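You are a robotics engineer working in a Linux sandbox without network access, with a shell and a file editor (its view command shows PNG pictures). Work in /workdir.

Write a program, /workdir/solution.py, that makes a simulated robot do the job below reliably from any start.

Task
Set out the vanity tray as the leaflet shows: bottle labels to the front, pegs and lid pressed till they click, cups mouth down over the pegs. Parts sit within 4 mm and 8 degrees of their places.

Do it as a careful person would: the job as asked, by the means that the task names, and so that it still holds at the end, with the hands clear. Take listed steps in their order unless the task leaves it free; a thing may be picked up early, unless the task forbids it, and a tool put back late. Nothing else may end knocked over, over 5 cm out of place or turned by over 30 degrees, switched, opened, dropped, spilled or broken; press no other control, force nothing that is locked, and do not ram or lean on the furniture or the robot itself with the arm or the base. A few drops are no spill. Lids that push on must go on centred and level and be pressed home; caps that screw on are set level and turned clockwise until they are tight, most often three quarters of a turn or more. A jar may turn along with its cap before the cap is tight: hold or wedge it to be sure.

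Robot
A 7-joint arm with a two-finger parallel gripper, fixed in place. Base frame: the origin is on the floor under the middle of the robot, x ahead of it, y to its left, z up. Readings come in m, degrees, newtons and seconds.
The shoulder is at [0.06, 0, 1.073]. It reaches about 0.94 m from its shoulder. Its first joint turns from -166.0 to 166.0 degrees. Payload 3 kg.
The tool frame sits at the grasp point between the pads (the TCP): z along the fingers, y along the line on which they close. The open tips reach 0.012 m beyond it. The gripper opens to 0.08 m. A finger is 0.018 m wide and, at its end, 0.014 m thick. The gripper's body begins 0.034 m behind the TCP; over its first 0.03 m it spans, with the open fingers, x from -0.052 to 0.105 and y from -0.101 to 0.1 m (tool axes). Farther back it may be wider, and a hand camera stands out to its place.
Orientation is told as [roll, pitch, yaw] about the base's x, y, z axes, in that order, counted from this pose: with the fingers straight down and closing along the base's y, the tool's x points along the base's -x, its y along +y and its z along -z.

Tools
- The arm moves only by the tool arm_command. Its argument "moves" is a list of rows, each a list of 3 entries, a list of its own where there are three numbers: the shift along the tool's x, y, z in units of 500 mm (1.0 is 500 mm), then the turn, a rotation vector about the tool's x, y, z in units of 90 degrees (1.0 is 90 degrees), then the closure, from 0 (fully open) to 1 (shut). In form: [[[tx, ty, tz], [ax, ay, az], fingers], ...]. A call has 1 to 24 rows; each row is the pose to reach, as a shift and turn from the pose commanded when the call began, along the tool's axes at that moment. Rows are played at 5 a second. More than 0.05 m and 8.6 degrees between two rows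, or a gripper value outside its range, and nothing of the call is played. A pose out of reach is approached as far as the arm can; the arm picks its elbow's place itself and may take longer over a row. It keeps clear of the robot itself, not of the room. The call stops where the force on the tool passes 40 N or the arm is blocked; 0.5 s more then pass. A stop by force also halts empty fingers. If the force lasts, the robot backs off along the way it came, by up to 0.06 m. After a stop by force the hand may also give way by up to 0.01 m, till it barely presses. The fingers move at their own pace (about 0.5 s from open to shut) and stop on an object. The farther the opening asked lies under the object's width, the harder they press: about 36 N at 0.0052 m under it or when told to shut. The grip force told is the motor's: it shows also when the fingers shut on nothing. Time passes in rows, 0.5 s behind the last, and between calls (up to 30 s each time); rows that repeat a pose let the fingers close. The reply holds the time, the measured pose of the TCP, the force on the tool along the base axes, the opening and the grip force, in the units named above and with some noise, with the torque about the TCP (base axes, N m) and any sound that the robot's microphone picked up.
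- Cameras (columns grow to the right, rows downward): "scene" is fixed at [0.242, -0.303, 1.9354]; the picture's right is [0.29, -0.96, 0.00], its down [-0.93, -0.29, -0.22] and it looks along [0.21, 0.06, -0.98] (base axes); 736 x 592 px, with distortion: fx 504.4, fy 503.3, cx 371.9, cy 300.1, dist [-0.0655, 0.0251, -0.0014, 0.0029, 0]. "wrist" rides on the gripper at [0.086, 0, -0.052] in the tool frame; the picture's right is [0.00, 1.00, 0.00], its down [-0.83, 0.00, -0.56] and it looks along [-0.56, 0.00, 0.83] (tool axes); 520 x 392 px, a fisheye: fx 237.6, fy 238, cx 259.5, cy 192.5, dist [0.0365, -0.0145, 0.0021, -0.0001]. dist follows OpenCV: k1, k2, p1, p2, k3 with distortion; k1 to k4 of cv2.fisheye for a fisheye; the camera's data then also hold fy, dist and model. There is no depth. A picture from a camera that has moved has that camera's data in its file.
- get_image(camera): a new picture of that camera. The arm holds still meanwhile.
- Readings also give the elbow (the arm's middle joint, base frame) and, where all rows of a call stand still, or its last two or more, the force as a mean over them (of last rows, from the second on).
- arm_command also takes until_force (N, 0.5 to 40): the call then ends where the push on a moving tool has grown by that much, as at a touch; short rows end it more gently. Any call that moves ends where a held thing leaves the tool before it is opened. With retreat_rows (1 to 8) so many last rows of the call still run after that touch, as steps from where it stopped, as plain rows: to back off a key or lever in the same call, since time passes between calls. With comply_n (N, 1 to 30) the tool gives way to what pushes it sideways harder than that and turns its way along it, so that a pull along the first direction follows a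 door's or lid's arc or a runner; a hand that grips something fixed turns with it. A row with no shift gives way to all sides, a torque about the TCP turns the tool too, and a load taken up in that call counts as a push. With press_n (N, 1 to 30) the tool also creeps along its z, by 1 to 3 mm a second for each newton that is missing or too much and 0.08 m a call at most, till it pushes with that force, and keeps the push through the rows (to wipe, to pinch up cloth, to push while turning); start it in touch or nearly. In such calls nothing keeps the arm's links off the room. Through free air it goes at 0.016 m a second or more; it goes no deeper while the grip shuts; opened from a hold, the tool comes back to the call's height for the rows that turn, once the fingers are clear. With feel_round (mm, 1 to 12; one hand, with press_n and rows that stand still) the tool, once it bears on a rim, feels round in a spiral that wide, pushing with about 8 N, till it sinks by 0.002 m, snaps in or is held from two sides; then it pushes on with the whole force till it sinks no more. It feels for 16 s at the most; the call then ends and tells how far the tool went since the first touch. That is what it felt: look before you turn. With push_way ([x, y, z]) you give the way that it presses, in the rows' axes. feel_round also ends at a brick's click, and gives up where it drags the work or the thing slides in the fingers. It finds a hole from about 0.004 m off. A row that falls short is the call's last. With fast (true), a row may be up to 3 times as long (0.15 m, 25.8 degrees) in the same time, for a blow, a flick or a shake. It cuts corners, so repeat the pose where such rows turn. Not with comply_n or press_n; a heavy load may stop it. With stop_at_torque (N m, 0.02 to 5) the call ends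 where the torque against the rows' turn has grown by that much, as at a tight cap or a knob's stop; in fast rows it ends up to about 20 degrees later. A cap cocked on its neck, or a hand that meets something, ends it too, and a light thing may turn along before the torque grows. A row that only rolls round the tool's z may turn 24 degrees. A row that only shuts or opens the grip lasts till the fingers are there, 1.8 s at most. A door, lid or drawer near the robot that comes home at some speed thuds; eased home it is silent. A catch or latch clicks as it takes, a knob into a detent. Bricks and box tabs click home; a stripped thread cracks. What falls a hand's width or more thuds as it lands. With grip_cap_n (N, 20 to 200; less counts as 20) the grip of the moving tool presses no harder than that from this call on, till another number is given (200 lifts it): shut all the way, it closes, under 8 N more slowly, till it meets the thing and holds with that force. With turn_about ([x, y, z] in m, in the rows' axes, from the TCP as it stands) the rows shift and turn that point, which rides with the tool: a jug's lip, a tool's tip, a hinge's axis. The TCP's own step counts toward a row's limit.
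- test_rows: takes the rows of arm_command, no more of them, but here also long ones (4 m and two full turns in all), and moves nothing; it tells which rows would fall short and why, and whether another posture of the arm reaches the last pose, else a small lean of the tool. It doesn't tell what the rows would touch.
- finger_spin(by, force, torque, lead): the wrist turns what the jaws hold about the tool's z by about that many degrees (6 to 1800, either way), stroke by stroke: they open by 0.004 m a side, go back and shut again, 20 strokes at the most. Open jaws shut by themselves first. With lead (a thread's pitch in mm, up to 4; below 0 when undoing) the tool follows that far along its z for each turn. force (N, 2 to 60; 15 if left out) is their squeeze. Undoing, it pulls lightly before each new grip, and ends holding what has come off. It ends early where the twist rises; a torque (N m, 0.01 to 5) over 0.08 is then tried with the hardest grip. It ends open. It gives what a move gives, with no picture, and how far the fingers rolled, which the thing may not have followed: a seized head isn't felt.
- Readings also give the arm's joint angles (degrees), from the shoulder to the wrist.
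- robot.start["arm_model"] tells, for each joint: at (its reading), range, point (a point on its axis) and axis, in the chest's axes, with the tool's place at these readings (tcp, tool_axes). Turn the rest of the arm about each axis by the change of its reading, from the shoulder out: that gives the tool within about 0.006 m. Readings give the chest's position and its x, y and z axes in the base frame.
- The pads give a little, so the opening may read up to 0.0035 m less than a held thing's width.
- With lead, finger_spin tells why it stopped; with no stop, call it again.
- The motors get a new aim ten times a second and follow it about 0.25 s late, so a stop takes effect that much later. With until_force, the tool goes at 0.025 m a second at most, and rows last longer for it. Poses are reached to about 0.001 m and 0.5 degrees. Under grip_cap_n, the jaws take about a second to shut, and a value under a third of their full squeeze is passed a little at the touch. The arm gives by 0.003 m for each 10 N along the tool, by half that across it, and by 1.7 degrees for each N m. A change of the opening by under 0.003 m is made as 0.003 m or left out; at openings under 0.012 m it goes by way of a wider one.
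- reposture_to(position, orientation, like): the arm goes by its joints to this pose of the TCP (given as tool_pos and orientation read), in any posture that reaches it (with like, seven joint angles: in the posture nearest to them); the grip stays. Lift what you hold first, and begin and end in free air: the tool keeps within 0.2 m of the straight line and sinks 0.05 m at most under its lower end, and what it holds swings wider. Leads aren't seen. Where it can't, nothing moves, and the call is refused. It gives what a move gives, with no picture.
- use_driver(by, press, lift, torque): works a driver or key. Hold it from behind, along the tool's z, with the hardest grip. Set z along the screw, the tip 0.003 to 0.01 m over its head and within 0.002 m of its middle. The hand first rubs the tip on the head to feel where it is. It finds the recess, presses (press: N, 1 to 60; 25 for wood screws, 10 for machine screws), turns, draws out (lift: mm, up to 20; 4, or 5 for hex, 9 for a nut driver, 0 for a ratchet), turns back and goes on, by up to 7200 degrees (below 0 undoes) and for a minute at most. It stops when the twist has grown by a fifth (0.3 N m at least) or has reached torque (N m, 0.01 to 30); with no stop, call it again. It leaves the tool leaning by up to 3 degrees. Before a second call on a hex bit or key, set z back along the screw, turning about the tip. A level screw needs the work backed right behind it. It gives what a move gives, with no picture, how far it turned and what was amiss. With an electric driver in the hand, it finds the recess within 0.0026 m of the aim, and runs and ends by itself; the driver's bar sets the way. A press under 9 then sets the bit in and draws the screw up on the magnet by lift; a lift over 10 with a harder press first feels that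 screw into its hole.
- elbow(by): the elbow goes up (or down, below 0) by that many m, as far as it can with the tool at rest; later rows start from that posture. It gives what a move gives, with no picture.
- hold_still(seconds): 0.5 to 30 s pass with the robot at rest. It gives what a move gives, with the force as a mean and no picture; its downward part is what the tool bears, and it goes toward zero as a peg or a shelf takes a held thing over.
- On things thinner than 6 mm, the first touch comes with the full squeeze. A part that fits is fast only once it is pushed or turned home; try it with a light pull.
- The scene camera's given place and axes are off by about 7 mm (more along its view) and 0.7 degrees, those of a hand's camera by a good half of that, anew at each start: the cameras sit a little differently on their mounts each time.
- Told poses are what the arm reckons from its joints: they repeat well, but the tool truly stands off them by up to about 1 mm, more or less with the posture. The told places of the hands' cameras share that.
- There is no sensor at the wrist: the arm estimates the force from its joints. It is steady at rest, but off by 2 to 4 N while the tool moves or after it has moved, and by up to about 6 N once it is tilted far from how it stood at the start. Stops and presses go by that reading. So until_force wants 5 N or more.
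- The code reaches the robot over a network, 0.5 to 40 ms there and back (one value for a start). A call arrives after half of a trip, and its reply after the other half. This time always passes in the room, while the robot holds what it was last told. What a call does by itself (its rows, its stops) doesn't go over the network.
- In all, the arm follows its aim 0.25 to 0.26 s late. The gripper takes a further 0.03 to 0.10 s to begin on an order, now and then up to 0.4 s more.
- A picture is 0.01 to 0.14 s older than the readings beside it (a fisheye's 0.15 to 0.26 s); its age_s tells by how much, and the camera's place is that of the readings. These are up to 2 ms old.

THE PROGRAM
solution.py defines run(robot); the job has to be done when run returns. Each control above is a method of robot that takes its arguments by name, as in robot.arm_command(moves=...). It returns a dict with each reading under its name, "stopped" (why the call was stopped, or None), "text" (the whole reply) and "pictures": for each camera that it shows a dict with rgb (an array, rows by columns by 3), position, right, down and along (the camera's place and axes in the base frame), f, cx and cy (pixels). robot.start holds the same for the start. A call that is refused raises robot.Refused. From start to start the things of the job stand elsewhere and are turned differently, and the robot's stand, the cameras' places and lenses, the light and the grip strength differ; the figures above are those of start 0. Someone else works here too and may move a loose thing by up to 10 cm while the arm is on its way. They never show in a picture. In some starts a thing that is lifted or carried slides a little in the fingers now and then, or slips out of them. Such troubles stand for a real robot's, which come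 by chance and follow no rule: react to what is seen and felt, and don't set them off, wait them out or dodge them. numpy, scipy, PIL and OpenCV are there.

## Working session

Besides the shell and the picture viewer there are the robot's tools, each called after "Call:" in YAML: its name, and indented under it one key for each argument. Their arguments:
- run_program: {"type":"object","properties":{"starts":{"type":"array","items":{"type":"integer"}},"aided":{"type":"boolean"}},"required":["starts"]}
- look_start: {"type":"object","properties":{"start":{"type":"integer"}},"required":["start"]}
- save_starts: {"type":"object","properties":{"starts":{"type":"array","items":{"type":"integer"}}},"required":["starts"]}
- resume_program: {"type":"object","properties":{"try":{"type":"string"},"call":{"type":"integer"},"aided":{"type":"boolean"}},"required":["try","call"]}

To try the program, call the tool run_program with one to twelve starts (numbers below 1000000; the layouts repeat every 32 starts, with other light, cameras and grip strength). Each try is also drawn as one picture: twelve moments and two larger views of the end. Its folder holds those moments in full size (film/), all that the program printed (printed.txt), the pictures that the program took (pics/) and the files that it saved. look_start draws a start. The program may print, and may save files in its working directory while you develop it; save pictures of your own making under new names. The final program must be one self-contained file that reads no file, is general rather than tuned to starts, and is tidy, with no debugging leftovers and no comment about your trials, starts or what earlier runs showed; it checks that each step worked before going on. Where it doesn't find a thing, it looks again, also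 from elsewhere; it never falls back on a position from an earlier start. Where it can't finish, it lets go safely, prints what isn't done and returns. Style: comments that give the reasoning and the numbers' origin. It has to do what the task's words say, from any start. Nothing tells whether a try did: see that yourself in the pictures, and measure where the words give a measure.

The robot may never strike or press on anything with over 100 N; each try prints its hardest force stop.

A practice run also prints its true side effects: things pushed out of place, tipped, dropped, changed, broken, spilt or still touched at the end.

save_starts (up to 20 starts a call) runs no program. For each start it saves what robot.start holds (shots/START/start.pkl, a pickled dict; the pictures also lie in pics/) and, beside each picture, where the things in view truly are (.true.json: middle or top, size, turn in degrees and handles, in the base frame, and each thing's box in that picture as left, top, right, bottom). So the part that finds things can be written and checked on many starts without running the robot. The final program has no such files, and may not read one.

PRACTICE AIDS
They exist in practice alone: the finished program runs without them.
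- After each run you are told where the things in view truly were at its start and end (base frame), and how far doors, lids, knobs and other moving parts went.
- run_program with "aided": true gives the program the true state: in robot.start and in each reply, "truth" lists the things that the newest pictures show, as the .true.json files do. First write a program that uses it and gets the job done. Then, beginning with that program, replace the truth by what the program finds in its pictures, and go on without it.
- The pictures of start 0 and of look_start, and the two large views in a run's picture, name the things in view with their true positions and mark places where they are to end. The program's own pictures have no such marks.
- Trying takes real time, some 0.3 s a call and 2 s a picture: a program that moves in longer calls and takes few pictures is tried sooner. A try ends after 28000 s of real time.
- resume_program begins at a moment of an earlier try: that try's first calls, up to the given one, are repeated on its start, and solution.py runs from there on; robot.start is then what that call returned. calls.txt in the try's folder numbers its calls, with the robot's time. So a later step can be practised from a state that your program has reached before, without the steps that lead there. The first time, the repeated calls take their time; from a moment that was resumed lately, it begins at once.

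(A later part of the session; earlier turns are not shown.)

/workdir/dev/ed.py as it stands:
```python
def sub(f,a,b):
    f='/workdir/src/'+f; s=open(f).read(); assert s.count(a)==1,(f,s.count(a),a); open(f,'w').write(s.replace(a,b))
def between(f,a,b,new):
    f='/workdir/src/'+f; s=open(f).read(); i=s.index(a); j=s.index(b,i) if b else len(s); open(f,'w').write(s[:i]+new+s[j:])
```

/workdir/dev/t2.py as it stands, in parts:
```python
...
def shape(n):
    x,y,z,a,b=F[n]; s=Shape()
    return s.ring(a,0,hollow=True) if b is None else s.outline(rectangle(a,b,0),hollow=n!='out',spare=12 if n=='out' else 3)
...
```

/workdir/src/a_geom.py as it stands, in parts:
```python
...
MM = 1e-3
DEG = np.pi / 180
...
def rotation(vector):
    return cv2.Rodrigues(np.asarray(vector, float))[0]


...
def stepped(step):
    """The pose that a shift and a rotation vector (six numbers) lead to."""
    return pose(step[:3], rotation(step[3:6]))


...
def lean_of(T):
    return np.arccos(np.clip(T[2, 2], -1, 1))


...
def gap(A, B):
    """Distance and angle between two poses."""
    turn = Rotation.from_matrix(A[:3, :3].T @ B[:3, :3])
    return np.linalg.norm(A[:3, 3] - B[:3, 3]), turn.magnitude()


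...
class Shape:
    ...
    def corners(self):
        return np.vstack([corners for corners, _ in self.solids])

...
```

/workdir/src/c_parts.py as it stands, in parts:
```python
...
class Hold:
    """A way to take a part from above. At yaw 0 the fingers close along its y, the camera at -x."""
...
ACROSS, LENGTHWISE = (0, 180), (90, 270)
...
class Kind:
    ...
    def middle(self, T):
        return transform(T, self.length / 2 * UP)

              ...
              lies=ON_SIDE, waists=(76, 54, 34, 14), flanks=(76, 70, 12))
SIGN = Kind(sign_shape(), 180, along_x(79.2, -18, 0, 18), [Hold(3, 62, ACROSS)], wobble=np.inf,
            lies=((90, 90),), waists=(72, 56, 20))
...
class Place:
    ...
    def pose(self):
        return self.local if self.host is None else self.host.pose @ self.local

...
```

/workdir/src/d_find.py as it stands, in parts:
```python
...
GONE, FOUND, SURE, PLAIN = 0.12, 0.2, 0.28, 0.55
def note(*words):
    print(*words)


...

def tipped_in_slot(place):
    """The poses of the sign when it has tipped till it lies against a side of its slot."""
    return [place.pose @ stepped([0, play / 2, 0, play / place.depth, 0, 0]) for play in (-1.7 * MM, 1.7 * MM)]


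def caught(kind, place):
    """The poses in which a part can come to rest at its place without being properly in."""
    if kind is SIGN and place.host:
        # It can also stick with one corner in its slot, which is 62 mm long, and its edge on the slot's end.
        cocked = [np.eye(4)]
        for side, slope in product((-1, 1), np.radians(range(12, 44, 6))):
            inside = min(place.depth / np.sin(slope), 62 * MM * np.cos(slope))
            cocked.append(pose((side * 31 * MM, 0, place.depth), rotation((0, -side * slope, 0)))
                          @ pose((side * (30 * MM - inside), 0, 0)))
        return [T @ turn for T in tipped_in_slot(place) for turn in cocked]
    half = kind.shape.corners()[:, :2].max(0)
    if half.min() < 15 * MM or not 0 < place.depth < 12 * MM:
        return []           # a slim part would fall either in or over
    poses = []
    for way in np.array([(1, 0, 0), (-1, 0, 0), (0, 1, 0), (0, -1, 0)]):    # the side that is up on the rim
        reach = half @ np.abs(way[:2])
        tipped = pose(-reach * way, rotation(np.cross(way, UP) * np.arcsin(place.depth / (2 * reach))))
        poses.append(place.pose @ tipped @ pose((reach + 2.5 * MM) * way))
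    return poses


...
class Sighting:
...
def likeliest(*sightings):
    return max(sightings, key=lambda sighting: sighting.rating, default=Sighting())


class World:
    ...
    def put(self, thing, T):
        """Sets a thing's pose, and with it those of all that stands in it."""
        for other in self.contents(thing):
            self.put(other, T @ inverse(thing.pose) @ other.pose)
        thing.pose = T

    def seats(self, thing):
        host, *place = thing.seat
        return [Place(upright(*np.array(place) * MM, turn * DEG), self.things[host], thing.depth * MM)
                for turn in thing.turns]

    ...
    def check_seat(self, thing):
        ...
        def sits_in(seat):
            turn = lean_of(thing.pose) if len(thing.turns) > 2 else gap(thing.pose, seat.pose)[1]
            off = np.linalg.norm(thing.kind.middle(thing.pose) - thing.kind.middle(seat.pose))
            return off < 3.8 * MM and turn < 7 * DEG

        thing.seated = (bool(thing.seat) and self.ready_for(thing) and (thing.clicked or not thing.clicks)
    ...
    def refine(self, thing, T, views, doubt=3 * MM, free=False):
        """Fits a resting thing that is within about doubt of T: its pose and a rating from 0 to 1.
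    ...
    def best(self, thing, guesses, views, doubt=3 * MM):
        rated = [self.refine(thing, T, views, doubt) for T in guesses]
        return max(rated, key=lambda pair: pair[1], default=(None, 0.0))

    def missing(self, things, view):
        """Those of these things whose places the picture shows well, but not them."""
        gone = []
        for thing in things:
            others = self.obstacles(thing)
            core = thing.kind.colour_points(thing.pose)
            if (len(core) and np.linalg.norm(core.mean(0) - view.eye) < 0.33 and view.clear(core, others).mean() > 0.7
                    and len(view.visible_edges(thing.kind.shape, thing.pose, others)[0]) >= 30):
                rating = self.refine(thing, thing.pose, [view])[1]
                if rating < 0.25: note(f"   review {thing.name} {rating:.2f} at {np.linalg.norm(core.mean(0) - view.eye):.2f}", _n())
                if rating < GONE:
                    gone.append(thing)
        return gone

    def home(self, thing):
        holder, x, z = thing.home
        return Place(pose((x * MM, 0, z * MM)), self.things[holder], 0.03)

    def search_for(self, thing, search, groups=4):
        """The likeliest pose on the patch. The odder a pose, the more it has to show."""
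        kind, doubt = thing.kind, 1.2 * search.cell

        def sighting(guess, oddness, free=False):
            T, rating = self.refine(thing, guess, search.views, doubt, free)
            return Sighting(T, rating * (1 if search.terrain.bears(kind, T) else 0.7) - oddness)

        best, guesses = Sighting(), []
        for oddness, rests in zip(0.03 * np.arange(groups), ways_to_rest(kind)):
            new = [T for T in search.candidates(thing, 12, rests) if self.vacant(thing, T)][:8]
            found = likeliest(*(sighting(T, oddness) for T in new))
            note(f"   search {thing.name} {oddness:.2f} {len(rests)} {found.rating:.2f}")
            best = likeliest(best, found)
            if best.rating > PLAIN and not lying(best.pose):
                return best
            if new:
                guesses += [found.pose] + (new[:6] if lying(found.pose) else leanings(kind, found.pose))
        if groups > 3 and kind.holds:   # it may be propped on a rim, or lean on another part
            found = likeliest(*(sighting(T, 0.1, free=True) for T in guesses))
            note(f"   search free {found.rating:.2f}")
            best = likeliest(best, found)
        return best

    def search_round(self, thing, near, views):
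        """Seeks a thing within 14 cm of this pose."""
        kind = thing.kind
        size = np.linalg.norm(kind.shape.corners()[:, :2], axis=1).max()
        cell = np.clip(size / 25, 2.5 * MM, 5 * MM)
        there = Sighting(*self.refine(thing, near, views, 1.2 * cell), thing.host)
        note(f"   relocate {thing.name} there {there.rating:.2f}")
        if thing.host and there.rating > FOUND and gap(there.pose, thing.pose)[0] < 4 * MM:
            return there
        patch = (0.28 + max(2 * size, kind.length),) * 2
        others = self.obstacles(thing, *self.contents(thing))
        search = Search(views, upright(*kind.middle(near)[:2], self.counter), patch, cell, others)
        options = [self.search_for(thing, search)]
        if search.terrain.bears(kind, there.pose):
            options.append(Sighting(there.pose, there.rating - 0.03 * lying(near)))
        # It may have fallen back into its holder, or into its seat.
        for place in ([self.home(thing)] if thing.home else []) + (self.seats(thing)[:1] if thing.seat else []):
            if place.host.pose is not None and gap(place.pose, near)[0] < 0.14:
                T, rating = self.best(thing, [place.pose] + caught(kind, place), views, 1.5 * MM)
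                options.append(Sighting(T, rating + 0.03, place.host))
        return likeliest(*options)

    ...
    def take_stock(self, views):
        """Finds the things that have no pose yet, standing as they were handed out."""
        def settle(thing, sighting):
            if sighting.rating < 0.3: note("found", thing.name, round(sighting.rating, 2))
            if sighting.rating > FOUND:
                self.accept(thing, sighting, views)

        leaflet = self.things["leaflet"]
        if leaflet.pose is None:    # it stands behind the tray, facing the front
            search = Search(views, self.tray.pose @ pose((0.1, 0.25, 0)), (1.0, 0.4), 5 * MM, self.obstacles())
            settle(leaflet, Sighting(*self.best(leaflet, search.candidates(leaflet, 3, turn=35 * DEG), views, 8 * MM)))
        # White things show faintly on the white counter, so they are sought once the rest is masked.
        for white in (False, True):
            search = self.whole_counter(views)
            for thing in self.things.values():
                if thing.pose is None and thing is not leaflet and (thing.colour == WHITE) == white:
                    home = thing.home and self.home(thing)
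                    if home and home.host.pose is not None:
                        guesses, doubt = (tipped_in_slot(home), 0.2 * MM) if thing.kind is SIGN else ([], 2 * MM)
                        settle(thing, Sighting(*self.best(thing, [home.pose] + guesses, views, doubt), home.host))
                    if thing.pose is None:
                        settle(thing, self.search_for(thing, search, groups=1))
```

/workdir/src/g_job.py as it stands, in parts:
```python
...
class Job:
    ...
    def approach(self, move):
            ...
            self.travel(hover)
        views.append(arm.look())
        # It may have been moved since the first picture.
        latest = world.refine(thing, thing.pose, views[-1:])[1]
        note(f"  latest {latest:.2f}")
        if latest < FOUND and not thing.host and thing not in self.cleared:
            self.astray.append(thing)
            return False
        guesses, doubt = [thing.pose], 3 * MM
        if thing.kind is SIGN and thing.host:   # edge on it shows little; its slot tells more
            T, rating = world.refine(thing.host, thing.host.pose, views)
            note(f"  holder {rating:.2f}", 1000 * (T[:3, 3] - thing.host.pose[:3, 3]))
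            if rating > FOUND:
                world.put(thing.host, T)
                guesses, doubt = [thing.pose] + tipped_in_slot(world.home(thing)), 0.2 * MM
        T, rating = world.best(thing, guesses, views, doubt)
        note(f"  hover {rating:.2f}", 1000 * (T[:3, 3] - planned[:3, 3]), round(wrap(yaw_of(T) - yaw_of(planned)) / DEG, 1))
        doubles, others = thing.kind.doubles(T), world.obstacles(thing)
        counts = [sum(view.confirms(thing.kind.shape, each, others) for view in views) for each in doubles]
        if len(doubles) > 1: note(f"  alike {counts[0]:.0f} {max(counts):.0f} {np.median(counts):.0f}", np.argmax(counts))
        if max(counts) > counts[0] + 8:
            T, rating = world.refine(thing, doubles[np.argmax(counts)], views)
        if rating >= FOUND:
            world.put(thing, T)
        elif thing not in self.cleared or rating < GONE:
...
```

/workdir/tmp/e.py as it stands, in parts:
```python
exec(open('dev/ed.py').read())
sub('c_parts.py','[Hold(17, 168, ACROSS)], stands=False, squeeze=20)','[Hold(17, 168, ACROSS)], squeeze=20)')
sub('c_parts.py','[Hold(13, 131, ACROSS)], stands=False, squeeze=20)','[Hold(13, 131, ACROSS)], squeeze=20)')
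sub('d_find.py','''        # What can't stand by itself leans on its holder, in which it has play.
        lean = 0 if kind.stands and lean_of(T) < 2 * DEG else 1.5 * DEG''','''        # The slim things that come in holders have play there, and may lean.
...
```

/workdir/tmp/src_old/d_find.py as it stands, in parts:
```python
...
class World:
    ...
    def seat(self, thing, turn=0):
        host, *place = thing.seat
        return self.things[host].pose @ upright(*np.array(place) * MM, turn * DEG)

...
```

```bash
cd /workdir && sed -n 331,600p src/g_job.py
```

```text
        self.astray.append(thing)
        self.descend(start)
        self.world.put(thing, move.place.pose)
        arm.follow([shifted(start, shift + RUN_UP * unit(shift))], stride=4 * MM, until_force=10)
        note("  shoved", arm.state["stopped"], 1000 * (arm.tool - move.place.pose @ move.grip.tool)[:3, 3])
        self.move([over(thing, arm.aimed, 0)], stride=0.012)

    # Setting down ----------------------------------------------------------------------------

    def aim(self, place):
        """The tool's pose that has the part at the place."""
        return place.pose @ inverse(self.load.pose)

    def clear_of(self, tool, room):
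        """The tool raised till the part that it holds is so far over all that is under it."""
        headroom = self.world.terrain().headroom(transform(tool, self.load.skin()), 2)
        return shifted(tool, (room - headroom) * UP)

    def feel_foot(self, place):
        """Finds by touch how far the part has slid, by setting it on the rim beside its place."""
        arm, load = self.arm, self.load
        on_rim = shifted(self.aim(place), place.depth * UP)
        # Off to the side of a pad, the push can't turn it between the pads.
        sides = np.sign([-load.pose[1, 3]]) if load.grip.hold.x else (1, -1)
        tools = np.array([shifted(on_rim, side * off * MM * unit(on_rim[:3, 1] * [1, 1, 0]))
                          for off in (7, 4) for side in sides])
        margins = self.world.terrain().margin(carried(tools, gripper_skin(arm.width)))
        beside = tools[np.minimum(margins, 4).argmax()]
        self.move([shifted(beside, (arm.tool[2, 3] - beside[2, 3]) * UP)])
        sunk = self.lower(shifted(beside, -0.012 * UP), marks=np.arange(0, 0.04, 0.006)) - 0.012
        note("  felt", round(1000 * sunk, 1), _n())
        self.move([arm.raised(0.008)])
        if abs(sunk) > 2.5 * MM:
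            load.pose = inverse(arm.tool) @ shifted(arm.tool @ load.pose, -sunk * UP)

    def gauge(self, place, views, landed, feel):
        """Finds how the part sits in the fingers now, and how a bottle's label faces in them."""
        load, others = self.load, self.world.obstacles()
        kind = load.thing.kind
        before = load.pose  # dev
        support, held = load.fit(views, others, (3, 2, 2))
        rival, slid = load.fit_slid(views, others, sinks=SINKS)
        note(f"  gauge {support:.2f}", 1000 * (held - before)[:3, 3], f"slid {rival:.2f}", 1000 * (slid - before)[:3, 3], _n())
        if rival < 0.35:
            self.check_load(look=True)
        # Rims behind the part can pass for its own edges, so it takes a touch to prove a slide.
        sinks = np.linalg.norm(slid[:3, 3] - held[:3, 3]) > 3 * MM and rival > support + 0.15
        if place.snug(kind) and (feel or sinks):
            self.feel_foot(place)
            support, held = load.fit(views, others, (3, 2, 2))
        # A landing on a rim pushes one side of its foot up, which can turn it between the pads.
        if landed or support < 0.45:
            rival, turned = load.fit_slid(views, others, sinks=(0,) if support > 0.45 else SINKS,
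                                          turns=(0, -3, 3, -7, 7, -12, 12), slack=2)
            note(f"  refit {support:.2f} turned {rival:.2f}", 1000 * (turned - load.pose)[:3, 3], round(gap(turned, load.pose)[1] / DEG))
            held = turned if rival > support + (0.1 if landed else 0.25) else held
        load.pose = held
        if kind is BOTTLE and not lying(load.origin.pose):
            turn = label_turn(load.thing, [(view, view.tool @ held) for view in views], others)
            note("  label", turn and round(turn / DEG))
            if turn is not None:
                load.pose, load.thing.label = held @ upright(0, 0, 0, turn), 1e3 * np.abs(wrap(ROUND_ABOUT))
            elif place.host:
                load.thing.label = 0
                raise Trouble("its label is not where it seemed to be")

    def line_up(self, place, landed, feel):
        """Looks at the part and its place from two heights over it, and corrects for both."""
        arm, world, load, views = self.arm, self.world, self.load, []
        for room in (0.04, 0.02):
            self.move([self.clear_of(self.aim(place), room)], stride=0.02)
            views.append(arm.look())
        if not load.edge_on:
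            self.gauge(place, views, landed, feel)
        elif place.host:    # it hardly shows against the tray
            self.feel_foot(place)
        if place.host:
            for view in views:
                view.own.append((load.thing.kind.shape, view.tool @ load.pose))
            world.realign(place.host, views)
        if world.terrain().headroom(transform(self.aim(place), gripper_skin(load.grip.opening)), 0) < -2 * MM:
            raise Trouble("held as it is now, it leaves the hand no room")

    def insert(self, place, offset):
        """Lowers the part at its place, off by so much; tells how high it stuck, or 0 if it is in."""
        arm, load = self.arm, self.load
        home = shifted(self.aim(place), offset)
        start = shifted(home, (place.depth + 6 * MM) * UP)
        self.move([shifted(start, max(arm.tool[2, 3] - start[2, 3], 0) * UP)], stride=0.012)
        arm.clicked = False
        height = self.lower(shifted(home, -3 * MM * UP), marks=(place.depth + 3 * MM, 3 * MM)) - 3 * MM
        # If the floor does not come, the part has been pushed up in the fingers. But a cup is held
        # too lightly for the floor to be felt.
        if height < -2.4 * MM and not load.thing.kind.dent:
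            height = self.lower(shifted(home, -0.013 * UP), marks=(0.004, 0.01)) - 0.013
        note("  lowered", 1000 * offset[:2], 1000 * (arm.tool - home)[:3, 3], "of", place.depth * 1000, arm.state["ft_force"], _n())
        if not (load.thing.clicks and place.host and place.host.name == load.thing.seat[0]):
            return height if height > (3 * MM if place.snug(load.thing.kind) else 0.022) else 0
        if not arm.clicked:
            # The arm gives by some millimetres for each 10 N, so it is sent well past the seat.
            arm.follow([arm.raised(-0.022)], stride=1.1 * MM, until_force=22)
            note("  pushed", arm.clicked, 1000 * (arm.tool - home)[:3, 3], arm.state["ft_force"])
        if not arm.clicked:
            arm.feel_round(force=25, spiral=5)
            note("  pressed", arm.clicked, 1000 * (arm.tool - home)[:3, 3], arm.state["ft_force"], arm.state["stopped"])
        return 0 if arm.clicked else max(height, place.depth)

    def prop(self):
        """Leans the sign on the back wall of its slot; tells its pose there.

        Upright on its thin foot it tips at the least jolt, by the 10 degrees that the slot allows."""
        arm, load = self.arm, self.load
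        rim = pose((0, 0, load.thing.depth * MM))
        leaning = arm.tool @ load.pose @ rim @ stepped([0, 1.8 * MM, 0, -2 * DEG, 0, 0]) @ inverse(rim)
        tool = leaning @ inverse(load.pose)
        self.move([arm.raised(2 * MM), shifted(tool, 2 * MM * UP)], stride=2 * MM)
        self.lower(shifted(tool, -2 * MM * UP), marks=(2 * MM,))
        return leaning

    def release(self, T):
        """Lets go of the part, which is now at T, and lifts the hand off it."""
        load, arm = self.load, self.arm
        self.world.put(load.thing, T)
        self.load = self.world.carried = None
        arm.set_opening(load.grip.opening)
        back = drawn_back(arm.aimed)
        self.move([back] * (back is not arm.aimed) + [over(load.thing, back, arm.opening)], stride=0.012)

    def set_down(self, place):
        thing, arm = self.load.thing, self.arm
        self.travel(self.clear_of(self.aim(place), 0.04))
        offsets = np.pad(TRIES, ((0, 0), (0, 1))) @ rotation(tool_angles(arm.tool)[0] * UP).T * MM
        height = 0
        for count, offset in enumerate(offsets if place.snug(thing.kind) else offsets[:1]):
            # If it was not the rim that stopped it, it has slid in the fingers.
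            slid = count > 0 and abs(height - place.depth) > 3 * MM
            if slid or count in (0, 1, 4, 10):
                self.line_up(place, landed=count > 0 or lying(self.load.origin.pose), feel=slid)
            height = self.insert(place, offset)
            if not height:
                break
            over_rim = self.aim(place)[2, 3] + place.depth + 6 * MM
            self.move([arm.raised(max(over_rim - arm.tool[2, 3], 6 * MM))], stride=0.012)
        else:
            raise Trouble(f"the {thing.name} does not go in")
        thing.host, thing.clicked = place.host, arm.clicked
        self.release(self.prop() if thing.kind is SIGN and place.host else place.pose)
        self.confirm(thing, place)

    def confirm(self, thing, place):
        """Looks whether the part has stayed as it was set; if it seems not, from other sides too."""
        world, views = self.world, [self.arm.look()]
        for yaw in (90, -90, None):
            T, rating = world.refine(thing, thing.pose, views, 1.5 * MM)
            askew, rival = world.best(thing, caught(thing.kind, place), views, 1.5 * MM)
            note(f"  after {rating:.2f} rival {rival:.2f}", 1000 * (T[:3, 3] - place.pose[:3, 3]), round(gap(T, place.pose)[1] / DEG, 1))
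            if rating > max(rival + 0.06, FOUND) or yaw is None:
                break
            views.append(self.fly(place.pose[:3, 3] + 0.25 * UP, yaw, -22))
        if thing.kind is BOTTLE and place.host:
            turn = label_turn(thing, [(views[0], T)], world.obstacles(thing))
            note("  label after", turn and round(turn / DEG))
            if turn and abs(turn) > 9 * DEG:    # from up here it is read to within 6 degrees
                T = T @ upright(0, 0, 0, turn)
        world.put(thing, T if rating >= rival else askew)
        if max(rating, rival) > GONE:
            world.check_seat(thing)
        else:
            self.astray.append(thing)

    def recover(self):
        """After trouble: puts back what is still in the fingers, and lifts the hand clear."""
        if self.load:
            load = self.load
            # Back where it was; on the counter, so turned that the hand is as it was when it took it.
            back = load.taken_at @ load.pose
            back = back if lying(back) else upright(*load.origin.pose[:3, 3], yaw_of(back))
            try:
                self.set_down(load.origin if load.origin.host else Place(back))
            except Trouble as trouble:
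                print(f"While putting the {load.thing.name} back: {trouble}.")
        self.let_go()

    def let_go(self):
        """Lowers what is in the fingers on to whatever is under it, opens, and lifts the hand clear."""
        arm, world = self.arm, self.world
        if self.load:
            thing = self.load.thing
            try:
                self.lower(arm.raised(world.counter - transform(arm.tool, self.load.skin())[:, 2].min()))
                self.astray.append(thing)
                self.release(arm.tool @ self.load.pose)
            except Trouble as trouble:
                print(f"While letting go of the {thing.name}: {trouble}.")
        arm.set_opening(min(max(arm.opening, arm.width + 8 * MM), FULL_OPENING))
        arm.follow([arm.raised(max(world.counter + 0.22 - arm.tool[2, 3], 0))], stride=0.02)

    # The whole -------------------------------------------------------------------------------

    def round_up(self):
        """Finds the things that have gone astray, holders first, since their contents go with them."""
        astray, self.astray = self.astray, []
        astray += [thing.host for thing in astray if not thing.seated and thing.host is not self.world.tray]
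        for thing in self.world.things.values():
            if thing in astray:
                self.seek(thing)
                if thing.pose is not None:
                    self.cleared.append(thing)
                    self.world.check_seat(thing)

    def see_to(self, thing):
        """Gets one part into its seat."""
        troubles = 0
        for _ in range(16):
            move = NO_MOVE
            try:
                if thing.pose is None:
                    self.astray.append(thing)
                self.round_up()
                if thing.pose is None:
                    print(f"The {thing.name} is nowhere to be seen.")
                    note("TROUBLE lost", thing.name)
                    return
                if thing.seated or not self.world.ready_for(thing):
                    return
                move = next_move(self.arm, self.world, thing)
                if np.isinf(move.cost):
                    print(f"There is no way to take the {thing.name} and set it in.")
                    note("TROUBLE no way", thing.name)
                    return
                note(move.thing.name, "seat" if move.place.host else "ASIDE", "cost %.1f" % move.cost, "w", move.grip.hold.width, (tool_angles(move.thing.pose @ move.grip.tool)[:2] / DEG).round(), "call", _n())
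                if not self.approach(move):
                    continue
                if move.grip.opening:
                    self.take(move)
                    self.set_down(move.place)
                else:
                    self.shove(move)
            except Trouble as trouble:
                print(f"{thing.name}: {trouble}.")
                note("TROUBLE", trouble, _n())
                self.recover()
                if move.grip:
                    move.thing.failed += (move.grip,)
                troubles += 1
                if troubles == 5:
                    return

    def inspect(self):
        """Looks the tray over; what does not show in its seat any more is sought."""
        world = self.world
        for x in (-0.13, 0.13):
            view = self.fly(transform(world.tray.pose, (x, -0.03, 0.27)), 0, -5)
            self.astray += world.missing([thing for thing in world.standing() if thing.seated], view)
        self.round_up()

    def work(self):
        """Goes through the leaflet, and once more for whatever is left."""
        self.survey()
        parts = [thing for thing in self.world.things.values() if thing.seat]
        for _ in range(2):
            for part in parts:
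                if not part.seated and self.world.ready_for(part):
                    part.failed = ()
                    self.see_to(part)
            self.inspect()
            if all(part.seated for part in parts):
                break
```

```bash
cd /workdir && cat dev/ed.py dev/t67.py dev/t61.py dev/t66.py dev/fall.py dev/common.py dev/build.sh dev/drop.py dev/only.py; ls runs | tail -40
```

```text
def sub(f,a,b):
    f='/workdir/src/'+f; s=open(f).read(); assert s.count(a)==1,(f,s.count(a),a); open(f,'w').write(s.replace(a,b))
def between(f,a,b,new):
    f='/workdir/src/'+f; s=open(f).read(); i=s.index(a); j=s.index(b,i) if b else len(s); open(f,'w').write(s[:i]+new+s[j:])
# offline confirm of the sign: RUN CALL NVIEWS
import sys; args=sys.argv[1:]
exec(open('/workdir/dev/fall.py').read())
d,c,k=args[0],int(args[1]),int(args[2])
L,V=views_after(d,c,k); W=world_at(L,V[0]); th=W.things['sign']; place=min(W.seats(th),key=lambda p:gap(p.pose,th.pose)[1])
for j in range(1,k+1):
    t0=time.time(); T,r=W.refine(th,th.pose,V[:j],1.5*MM); A,s=W.best(th,caught(SIGN,place),V[:j],1.5*MM); print(j,round(r,2),round(s,2),round(lean_of(A)/DEG),round(time.time()-t0,1))
mont([overlay(v,[(th.kind.shape,A)],size=400,others=W.obstacles(th)) for v in V],4,'/tmp/a.png')
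# why is there no way?  RUN CALL NAME
import sys; args=sys.argv[1:]; sys.argv=sys.argv[:1]
exec(open('/workdir/dev/t14.py').read())
def world_end(d,call,tidy=None):
    L=pickle.load(open('/workdir/runs/'+d+'/log.pkl','rb'))
    later=[p for p in L['pics'] if p['call']>call]
    poses=later[0]['poses'] if later else {k:v[0] for k,v in L['end'].items()}
    W=World(); W.counter=L['counter']
    for k,p in poses.items(): W.things[k].pose=p
    W.extent=Delaunay([p[:2,3] for p in L['pics'][15]['poses'].values() if p is not None])
    for t in W.things.values():
        if t.name==tidy: tidy=None
        if t.seat and tidy: t.pose=W.seats(t)[0].pose
        if t.seat and t.pose is not None: t.clicked=True; W.check_seat(t); t.clicked=t.seated
    return W,FakeArm(Chain(L['start']))
def why(W,ch,th):
    P=Planner(ch,W,th); g=P.grips
    print(th.name,'polar',np.round(ch.chain.polar(th.pose[:3,3]),2),'axis vs bearing',round(wrap(np.arctan2(th.pose[1,2],th.pose[0,2])-ch.chain.polar(th.pose[:3,3])[0])/DEG),'grips',len(g),'feasible',np.isfinite(P.taking).sum())
    tools=np.array([th.pose@x.tool for x in g]); 
    if not len(g): return
    j,r=ch.chain.solve(tools); m=[P.terrain.margin(carried(tools[i:i+1],gripper_skin(g[i].opening)))[0] for i in range(len(g))]
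    w=P.terrain.headroom(ch.chain.wrist_points(j),8)>4*MM
    print(' reached',r.sum(),'margin',(np.array(m)>0).sum(),'wrist',(w&r).sum())
    print(' ',[(round(tool_angles(T)[1]/DEG),round(np.degrees(np.arcsin(-T[:3,2]@th.pose[:3,2]))),round(x.tool[2,3]*1000),round(c,1)) for T,x,c in zip(tools,g,P.taking) if np.isfinite(c)][::3])
    return P
def chain_of(W,ch,th):
    out=[]
    for k in range(6):
        m=next_move(ch,W,th)
        if m.grip is None: out.append('NONE'); break
        t=lambda P:round(tool_angles(P@m.grip.tool)[1]/DEG)
        out.append('%s%s %.1f (%d>%d)'%('' if m.thing is th else m.thing.name+' ','SHOVE' if not m.grip.opening else 'seat' if m.place.host else 'lay' if lying(m.place.pose) else 'stand',m.cost,t(m.thing.pose),t(m.place.pose)))
        m.thing.pose=m.place.pose; ch.after(m)
        if m.place.host: break
    return '; '.join(out)
if __name__=='__main__' and args:
    for name in args[2:]:
        W,ch=world_end(args[0],int(args[1]),name); th=W.things[name]
        P=why(W,ch,th); print('  ->',chain_of(W,ch,th))
# offline search_round after a given call: RUN CALL NAME NVIEWS
import sys; args=sys.argv[1:]
exec(open('/workdir/dev/fall.py').read())
d,c,n,k=args[0],int(args[1]),args[2],int(args[3])
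L,V=views_after(d,c,k); W=world_at(L,V[0]); th=W.things[n]; th.seated=False
if len(args)>4: th.pose=W.seats(th)[0].pose; th.host=W.tray
S=W.search_round(th,th.pose,V); print([v.meta['call'] for v in V],S.rating,S.host and S.host.name,lean_of(S.pose)/DEG,th.kind.middle(S.pose))
mont([overlay(v,[(th.kind.shape,S.pose)],size=400,others=W.obstacles(th)) for v in V],4,'/tmp/a.png')
exec(open('/workdir/dev/common.py').read())
def views_after(d,call,n):
    L=pickle.load(open(d+'/log.pkl','rb')); i=[k for k,m in enumerate(L['pics']) if m['call']>call][0]
    L,V=load_run(d,i,i+n); return L,V
def world_at(L,v):
    W=World(); W.counter=L['counter']
    for k,p in v.meta['poses'].items(): W.things[k].pose=p
    for t in W.things.values():
        if t.seat and t.pose is not None:
            t.clicked=True; W.check_seat(t); t.clicked=t.seated
    W.extent=Delaunay([p[:2,3] for p in L['pics'][20]['poses'].values() if p is not None])
    return W
def around(v,p,w=150,s=2.5):
    c=v.project(np.array(p)[None])[0][0]; return crop((v.rgb*1.2).clip(0,255).astype(np.uint8),c[0],c[1],w,w,s)
import sys,glob,pickle,json,os,time
sys.path.insert(0,'/workdir/dev')
for f in sorted(glob.glob('/workdir/src/[a-y]_*.py')):
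    exec(compile(open(f).read(),f,'exec'),globals())
from mont import *
_n=lambda:0
_nudged=nudged
def nudged(T,step,frame=None): return _nudged(T,np.asarray(step))
np.set_printoptions(precision=4,suppress=True,linewidth=170)
def overlay(view,items,s=4,box=None,gain=1.3,size=None,others=()):
    pts=[view.visible_edges(sh,T,others)[1] for sh,T in items]
    allp=np.vstack(pts)
    if box is None:
        if len(allp)==0: return np.zeros((10,10,3),np.uint8)
        lo,hi=allp.min(0)-8,allp.max(0)+8; c=(lo+hi)/2; w,h=hi-lo
        if size: s=size/max(w,h); w=h=max(w,h)
    else: c=np.array(box[:2]); w,h=box[2:]
    im=crop(np.clip(view.rgb*gain,0,255).astype(np.uint8),c[0],c[1],w,h,s)
    cols=[(255,0,0),(0,255,0),(0,80,255),(255,0,255),(255,255,0),(0,255,255)]
    for k,p in enumerate(pts):
        for u in (p-(c-[w/2,h/2]))*s: cv2.circle(im,(int(u[0]*16),int(u[1]*16)),16 if s>1.6 else 8,cols[k%6],-1,cv2.LINE_AA,4)
    return im
def ortho(view,T,xr,yr,z,s):
    X,Y=np.meshgrid(np.arange(xr[0],xr[1],1/s),np.arange(yr[1],yr[0],-1/s))
    px,ok=view.project(transform(T,np.stack([X,Y,0*X+z],-1)*MM))
    return view.sample(px,view.rgb,cv2.INTER_CUBIC)*ok[...,None]
def fit_shape(builder,par,T,views,reaches=(5,4,3,2,2),fixed=(),psig=(4,4,0,0,0,5),others=()):
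    keys=[k for k in par if k not in fixed]; par=dict(par)
    sig=np.concatenate([np.array(psig)*np.array([MM]*3+[DEG]*3),np.full(len(keys),3.0)])+1e-9
    for reach in reaches:
        sh=builder(**par); M=[]
        for v in views:
            eye=transform(inverse(T),v.eye); P,tn,ho=sh.edges(eye); k=~sh.hides(eye,P,-0.4*MM); k[k]=v.clear(transform(T,P[k]),others)
            _,px,nr,ho=v.visible_edges(sh,T,others); o,s=v.steps(px,nr,ho,reach); M.append((v,eye,k,nr,(px*nr).sum(1)+o,s))
        def res(z):
            d=z*sig; s2=builder(**{**par,**{k:par[k]+d[6+i] for i,k in enumerate(keys)}}); T2=nudged(T,d[:6],pose(T[:3,3]))
            return np.concatenate([(v.project(transform(T2,s2.edges(eye)[0][k]))[0]*nr).sum(1)-f for v,eye,k,nr,f,s in M])
        z=np.zeros(len(sig)); r=res(z); J=[]
        for e in np.eye(len(z)):
            try: J.append((res(2e-3*e)-r)/2e-3)
            except Exception: J.append((res(-2e-3*e)-r)/-2e-3)
        J=np.stack(J,1); w0=np.concatenate([m[5] for m in M])
        for k in np.geomspace(reach*.6,0.5,6):
            w=w0/(1+((r+J@z)/k)**2)**2; H=J.T@(J*w[:,None])+np.eye(len(z)); z=-np.linalg.solve(H,J.T@(w*r))
        d=z*sig; T=nudged(T,d[:6],pose(T[:3,3]))
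        for i,k in enumerate(keys): par[k]+=d[6+i]
    sd=np.sqrt(np.diag(np.linalg.inv(H)))*sig
    print('  pos',T[:3,3],round(yaw_of(T)/DEG,1),' '.join(f'{k}={par[k]:.1f}({sd[6+i]:.1f})' for i,k in enumerate(keys)),'support %.2f'%((w0*(abs(r+J@z)<.8)).mean()))
    return par,T
def load_run(d,first=0,last=None):
    L=pickle.load(open(d+'/log.pkl','rb')); views=[]
    fs=sorted(glob.glob(d+'/pics/*_wrist.png'),key=lambda f:int(os.path.basename(f).split('_')[0]))
    metas=[m for m in L['pics'] if m['camera']=='wrist']; fs=fs[len(fs)-len(metas):]
    for f,m in list(zip(fs,metas))[first:last]:
        p=json.load(open(f[:-4]+'.json')); p['rgb']=cv2.imread(f)[:,:,::-1].copy()
        if 'tool' in m: v=View(p,m['tool'],L['mount'],m['width'])
        else:
            told=pose(p['position'],Rotation.from_matrix(np.transpose([p['right'],p['down'],p['along']])).as_matrix())
            v=View(p,told@inverse(L['mount']),L['mount']@L['mount_error'],m['width'])
        v.meta=m; v.file=f; views.append(v)
    return L,views
def truth_of(L):
    out=[]
    for tr in [L['start'].get('truth')]+[m['truth'] for m in L['pics']]:
        if not tr: continue
        if isinstance(tr,dict):
            lists=[tr['things']] if 'things' in tr else [x['things'] if isinstance(x,dict) else x for x in tr.values()]
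        else: lists=[tr]
        for l in lists:
            for t in l:
                if 'centre' in t and not any(o['name']==t['name'] and np.linalg.norm(np.subtract(o['centre'],t['centre']))<0.005 for o in out): out.append(t)
    return out
SURVEYS={int(d.split('start')[1]):d for d in sorted(glob.glob('/workdir/runs/00[78]_start*'))}
TN={'caddy':'amenity caddy','dispenser':'hand wash dispenser','yellow carton':'shower cap carton','pink carton':'cotton bud carton','teal kit':'teal dental kit','orange kit':'orange dental kit','soap':'lavender soap','shampoo':'shampoo miniature','shower gel':'shower gel miniature','body lotion':'body lotion miniature','left cup':'rinse cup','right cup':'rinse cup','dish':'china soap dish','conditioner':'conditioner miniature','jar':'cotton pad jar','comb':'comb carton','sign':'welcome sign','left peg':'cup peg','right peg':'cup peg','lid':'wooden jar lid'}
def truth_err(th,tr):
    c=transform(th.pose,(th.kind.shape.corners().min(0)+th.kind.shape.corners().max(0))/2)
    ts=[t for t in tr if t['name']==TN.get(th.name)]
    if not ts: return None
    t=min(ts,key=lambda t:np.linalg.norm(c-t['centre']))
    per=360 if th.kind is BOTTLE else th.kind.period
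    return (c-t['centre'])*1000, (wrap(yaw_of(th.pose)/DEG-t['yaw'],per) if per else 0)
def judge(view,sh,T,size=380,others=(),gain=1.3):
    P,px,nr,ho=view.visible_edges(sh,T,others); o,s=view.steps(px,nr,ho,2)
    if not len(px): return np.zeros((size,size,3),np.uint8)
    lo,hi=px.min(0)-8,px.max(0)+8; c=(lo+hi)/2; w=max(hi-lo); k=size/w
    g=view.rgb*gain if gain else 255*(view.rgb/255)**0.55
    im=crop(np.clip(g,0,255).astype(np.uint8),c[0],c[1],w,w,k)
    im=cv2.resize(im,(size,size))
    for u,oo,ss in zip((px-(c-w/2))*k,o,s): cv2.circle(im,(int(u[0]*16),int(u[1]*16)),20,(0,255,0) if ss>0.5 and abs(oo)<0.8 else (255,255,0) if ss>0.5 else (255,0,0),-1,cv2.LINE_AA,4)
    return im
def fit_groups(builder,par,groups,reaches=(4,3,2,2),fixed=()):
    """groups: [ [(view, T_world)], psig, others(list per view) ]; each group's poses move together in the part's own frame"""
    keys=[k for k in par if k not in fixed]; par=dict(par); G=len(groups)
    sig=np.concatenate([np.array(g[1])*np.array([MM]*3+[DEG]*3) for g in groups]+[np.full(len(keys),2.0)])+1e-9
    D=[np.eye(4) for g in groups]
    for reach in reaches:
        sh=builder(**par); M=[]
        for gi,g in enumerate(groups):
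            for v,T0,others in g[0]:
                T=T0@D[gi]; eye=transform(inverse(T),v.eye); P,tn,ho=sh.edges(eye); k=~sh.hides(eye,P,-0.4*MM); k[k]=v.clear(transform(T,P[k]),others)
                _,px,nr,ho=v.visible_edges(sh,T,others); o,s=v.steps(px,nr,ho,reach); M.append((gi,T,v,eye,k,nr,(px*nr).sum(1)+o,s))
        def res(z):
            d=z*sig; s2=builder(**{**par,**{k:par[k]+d[6*G+i] for i,k in enumerate(keys)}})
            return np.concatenate([(v.project(transform(T@pose(d[6*gi:6*gi+3],rotation(d[6*gi+3:6*gi+6])),s2.edges(eye)[0][k]))[0]*nr).sum(1)-f for gi,T,v,eye,k,nr,f,s in M])
        z=np.zeros(len(sig)); r=res(z); J=[]
        for e in np.eye(len(z)):
            try: J.append((res(2e-3*e)-r)/2e-3)
            except Exception: J.append((res(-2e-3*e)-r)/-2e-3)
        J=np.stack(J,1); w0=np.concatenate([m[-1] for m in M])
        for k in np.geomspace(reach*.6,0.5,6):
            w=w0/(1+((r+J@z)/k)**2)**2; H=J.T@(J*w[:,None])+np.eye(len(z)); z=-np.linalg.solve(H,J.T@(w*r))
        d=z*sig
        for gi in range(G): D[gi]=D[gi]@pose(d[6*gi:6*gi+3],rotation(d[6*gi+3:6*gi+6]))
        for i,k in enumerate(keys): par[k]+=d[6*G+i]
    sd=np.sqrt(np.diag(np.linalg.inv(H)))*sig
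    print('  ',' '.join(f'{k}={par[k]:.1f}({sd[6*G+i]:.1f})' for i,k in enumerate(keys)),'support %.2f'%((w0*(abs(r+J@z)<.8)).mean()), [ (x[:3,3]*1000).round(1).tolist() for x in D])
    return par,D
def groups_of(V,n,W):
    """hover view; closed+gauge views (same pose in the hand); later views of it seated"""
    idx=[i for i,v in enumerate(V) if v.meta['holding']==n]
    oth=lambda v:[(W[k].kind.shape,p) for k,p in v.meta['poses'].items() if k!=n and p is not None]
    hv=V[idx[0]-1]; held=V[idx[0]+1].meta['held']; yaw=3 if W[n].kind.period else 0
    G=[([(hv,V[idx[0]].meta['poses'][n],oth(hv))],(2,2,.2,0,0,yaw)),([(V[i],V[i].tool@held,oth(V[i])) for i in idx[:2]],(2,2,.3,.2,.2,yaw))]
    T=V[min(idx[-1]+2,len(V)-1)].meta['poses'][n]
    later=[v for v in V[idx[-1]+1:] if np.linalg.norm(v.eye-T[:3,3])<0.24 and len(v.visible_edges(W[n].kind.shape,T,oth(v))[0])>30]
    later=later[:1]+later[1::max(1,len(later)//6)]
    return G+[([(v,T,oth(v)) for v in later],(2,2,.5,0.2,0.2,yaw))]
#!/bin/bash
cd /workdir; cat src/[a-z]_*.py > solution.py
if [ "$1" != final ]; then cat dev/hook.py >> solution.py; else python3 dev/strip.py; fi
python3 -c "import ast;ast.parse(open('solution.py').read())"
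import sys
s=open('/workdir/solution.py').read()
open('/workdir/solution.py','w').write(s.replace('_DROP = []','_DROP = %r'%sys.argv[1:]))
import sys
s=open('/workdir/solution.py').read()
open('/workdir/solution.py','w').write(s.replace('_ONLY = []','_ONLY = %r'%sys.argv[1:]))
022_start6
022_start8
023_start33
023_start6
024_start12
024_start13
024_start14
024_start15
025_start16
025_start17
026_start2
026_start3
026_start7
026_start9
027_start35
028_start10
028_start11
029_start18
029_start39
030_start19
030_start20
030_start21
031_start4
031_start5
032_start6
032_start8
033_start12
033_start13
034_start64
034_start65
034_start66
034_start67
034_start73
034_start74
034_start75
034_start78
034_start79
034_start80
034_start81
034_start83
```

```bash
cd /workdir && cp -r src bak/src_034 && cat > /tmp/e1.py <<'EOF'
exec(open('dev/ed.py').read())
between('d_find.py','def tipped_in_slot(place):','    half = kind.shape.corners()','''def swayed(kind, place):
    """The poses that the sign can have in a slot, from tipped against one side to the other.
    It is so thin that a fit which starts over a degree off takes one of its faces for the other."""
    if kind is not SIGN or not place.host:
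        return []
    most = 1.7 * MM / place.depth       # its play, over the slot's depth
    return [place.pose @ stepped([0, tip * place.depth / 2, 0, tip, 0, 0])
            for tip in np.linspace(-most, most, 2 * int(most / DEG) + 1)]


def caught(kind, place):
    """The poses in which a part can come to rest at its place without being properly in."""
    if kind is SIGN and place.host:
        # It can stick with one corner in its slot, which is 62 mm long, and its edge on the slot's end.
        cocked, (forward, *_, back) = [], swayed(kind, place)
        for side, slope in product((-1, 1), np.radians(range(12, 44, 6))):
            inside = min(place.depth / np.sin(slope), 62 * MM * np.cos(slope))
            cocked.append(pose((side * 31 * MM, 0, place.depth), rotation((0, -side * slope, 0)))
                          @ pose((side * (30 * MM - inside), 0, 0)))
        return [T @ turn for T in (forward, back) for turn in cocked]
''')
sub('d_find.py','''            turn = lean_of(thing.pose) if len(thing.turns) > 2 else gap(thing.pose, seat.pose)[1]
            off = np.linalg.norm(thing.kind.middle(thing.pose) - thing.kind.middle(seat.pose))
            return off < 3.8 * MM and turn < 7 * DEG
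''','''            turn = lean_of(thing.pose) if len(thing.turns) > 2 else gap(thing.pose, seat.pose)[1]
            return gap(thing.pose, seat.pose)[0] < 3.5 * MM and lean_of(thing.pose) < 6 * DEG and turn < 7 * DEG
''')
sub('d_find.py','''    def missing(self, things, view):''','''    def remeasure(self, thing, views, doubt=3 * MM):
        """Fits a thing that should be where it was."""
        sways = [T for place in self.places(thing) if place.host is thing.host for T in swayed(thing.kind, place)]
        return self.best(thing, [thing.pose] + sways, views, 0.5 * MM if sways else doubt)

    def missing(self, things, view):''')
sub('d_find.py','''                rating = self.refine(thing, thing.pose, [view])[1]
''','''                rating = self.remeasure(thing, [view])[1]
''')
sub('d_find.py','''    def search_for(self, thing, search, groups=4):''','''    def places(self, thing):
        """What a part can stand in, as far as that has been found: its holder, and its seat."""
        places = ([self.home(thing)] if thing.home else []) + (self.seats(thing)[:1] if thing.seat else [])
        return [place for place in places if place.host.pose is not None]

    def search_for(self, thing, search, groups=4):''')
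between('d_find.py','        there = Sighting(*self.refine(thing, near, views, 1.2 * cell), thing.host)','        patch = ','''        there = Sighting(*self.refine(thing, near, views, 1.2 * cell))
        note(f"   relocate {thing.name} there {there.rating:.2f}")
        if thing.host:
            still = Sighting(*self.remeasure(thing, views), thing.host)
            if still.rating > max(there.rating - 0.1, FOUND) and gap(still.pose, thing.pose)[0] < 4 * MM:
                return still
''')
between('d_find.py','        for place in ([self.home(thing)] if thing.home','        return likeliest(*options)','''        for place in self.places(thing):
            if gap(place.pose, near)[0] < 0.14:
                T, rating = self.best(thing, [place.pose] + swayed(kind, place) + caught(kind, place), views, 1.5 * MM)
                options.append(Sighting(T, rating + 0.03, place.host))
''')
between('d_find.py','                        guesses, doubt = (tipped_in_slot(home)','                    if thing.pose is None:\n                        settle(thing, self.search_for','''                        sways = swayed(thing.kind, home)
                        T, rating = self.best(thing, sways or [home.pose], views, 0.5 * MM if sways else 2 * MM)
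                        settle(thing, Sighting(T, rating, home.host))
''')
between('g_job.py','        guesses, doubt = [thing.pose], 3 * MM','        note(f"  hover','''        if thing.kind is SIGN and thing.host:   # edge on it shows little; its slot tells more
            T, rating = world.refine(thing.host, thing.host.pose, views)
            note(f"  holder {rating:.2f}", 1000 * (T[:3, 3] - thing.host.pose[:3, 3]))
            if rating > FOUND:
                world.put(thing.host, T)
        T, rating = world.remeasure(thing, views)
''')
sub('g_job.py','''            T, rating = world.refine(thing, thing.pose, views, 1.5 * MM)
''','''            T, rating = world.remeasure(thing, views, 1.5 * MM)
''')
sub('g_job.py','''            if rating > max(rival + 0.06, FOUND) or yaw is None:
''','''            if rating > max(rival + 0.06, FOUND) and gap(T, place.pose)[1] < 5 * DEG or yaw is None:
''')
sub('g_job.py','world.put(thing, T if rating >= rival else askew)','world.put(thing, askew if rival > rating + 0.1 else T)')
sub('c_parts.py','[Hold(3, 62, ACROSS)], wobble=np.inf,','[Hold(3, 62, ACROSS), Hold(3, 69, ACROSS, cost=3)], wobble=np.inf,')
EOF
python3 /tmp/e1.py && grep -n "tipped_in_slot" src/*.py dev/*.py; for s in 64 65 66 73 80; do echo == $s; grep -n -A12 "^sign seat" runs/034_start$s/notes.txt | tail -14; done
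```

```text
== 64
210-  after 0.21 rival 0.23 [-0.5  0.2  0.5] 3.3
211:sign seat cost 0.0 w 3 [-91.  12.] call 480
212-  latest 0.17
213-  holder 0.69 [-0.4 -0.8  0.2]
214-  hover 0.16 [-0.2 -0.9  0.3] 0.1
215-   relocate sign there 0.20
216-   search sign 0.00 0 0.00
217-   search sign 0.03 1 0.00
218-   search sign 0.06 2 0.10
219-   search sign 0.09 18 0.14
220-   search free 0.13
221-   relocate sign 0.75 [ 3.3 11.1 -6.2] 0
222-   TRUTH sign [0.501, -0.394, 0.79] tilt 0 yaw -90.0 [0.75, 0.83] err [-0.6 -0.6 -0.2] lean 0
223-TIMES 816 cpu 64 {'arm_command': (330, 477), 'get_image': (144, 127), 'reposture_to': (16, 18), 'hold_still': (4, 3)}
== 65
215:sign seat cost 0.0 w 3 [47.  0.] call 483
216-  latest 0.81
217-  holder 0.78 [ 0.9  0.4 -0.4]
218-  hover 0.21 [ 0.9  0.4 -0.2] -0.1
219-  closed w2.4 f33.5 s0.98 r0.98 [-0.9 -0.3 -0.6]
220-  felt 0.9 501
221-  host tray [-0.1 -0.9  0.2]
222-  lowered [0. 0.] [ 0.4 -0.5  0.7] of 10.0 [1.4, -1.2, 0.0] 505
223-  after 0.66 rival 0.20 [0.9 0.1 0.6] 2.6
224-   review comb 0.21 at 0.30 514
225-TIMES 874 cpu 66 {'arm_command': (339, 514), 'get_image': (148, 129), 'reposture_to': (23, 20), 'hold_still': (4, 4)}
== 66
216:sign seat cost 0.3 w 3 [-135.    8.] call 476
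217-  latest 0.72
218-  holder 0.79 [-0.1 -1.7  0.1]
219-  hover 0.67 [-0.4 -1.4  0.1] -0.2
220-  closed w2.2 f45.5 s0.92 r0.94 [ 0.1 -0.1 -0.3]
221-  felt 1.1 497
222-  host tray [-0.1  0.3  0.2]
223-  lowered [0. 0.] [ 0.4 -0.   0.6] of 10.0 [-1.7, -0.5, -1.1] 502
224-  after 0.08 rival 0.52 [ 0.  -0.9  0.6] 3.3
225-  after 0.30 rival 0.70 [2.  0.4 0.7] 2.3
226-  after 0.24 rival 0.75 [ 1.4 -0.9  0.7] 3.1
227-TROUBLE no way sign
228-TROUBLE no way sign
== 73
--
296:sign seat cost 0.0 w 3 [-45.  -0.] call 633
297-  latest 0.62
298-  holder 0.73 [-0.5  0.2  0.2]
299-  hover 0.54 [-0.9 -0.   0.3] -0.2
300-  closed w2.3 f44.2 s0.73 r0.71 [-0.2  0.1 -0.4]
301-  felt -0.0 649
302-  host tray [ 0.  -0.1 -0.1]
303-  lowered [0. 0.] [ 0.5 -0.2  8.5] of 10.0 [0.2, -0.6, 2.1] 653
304-  felt 0.1 661
305-  host tray [ 0.2 -0.1 -0.1]
306-  lowered [0. 0.] [ 0.3 -0.4  0.1] of 10.0 [0.9, -0.3, 3.1] 666
307-  after 0.67 rival 0.25 [ 1.   0.3 -0. ] 2.7
308-conditioner seat cost 2.5 w 20 [-92.  -0.] call 676
== 80
346-   relocate sign 0.30 [-0.5 -1.1  0.1] 2
347-   TRUTH sign [0.193, 0.49, 0.785] tilt 0 yaw 45.0 [0.745, 0.825] err [ 1.1 -2.2 -1.2] lean 2
348:sign seat cost 0.0 w 3 [45. -0.] call 699
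349-  latest 0.00
350-  holder 0.75 [-0.1  0.5 -0.4]
351-  hover 0.51 [-0.5  0.9 -0.3] -0.3
352-  closed w2.6 f30.9 s0.92 r0.92 [-0.1 -0.3 -0.1]
353-  felt 0.1 716
354-  host tray [ 0.  -1.   0.2]
355-  lowered [0. 0.] [ 0.4 -0.1 -0.3] of 10.0 [-1.2, 0.4, 5.8] 720
356-  after 0.70 rival 0.21 [ 1.2 -0.2 -0.2] 2.5
357-TROUBLE no way body lotion
358-   review comb 0.22 at 0.29 733
359-TIMES 1134 cpu 111 {'arm_command': (477, 692), 'get_image': (220, 169), 'reposture_to': (32, 30), 'hold_still': (4, 4)}
```

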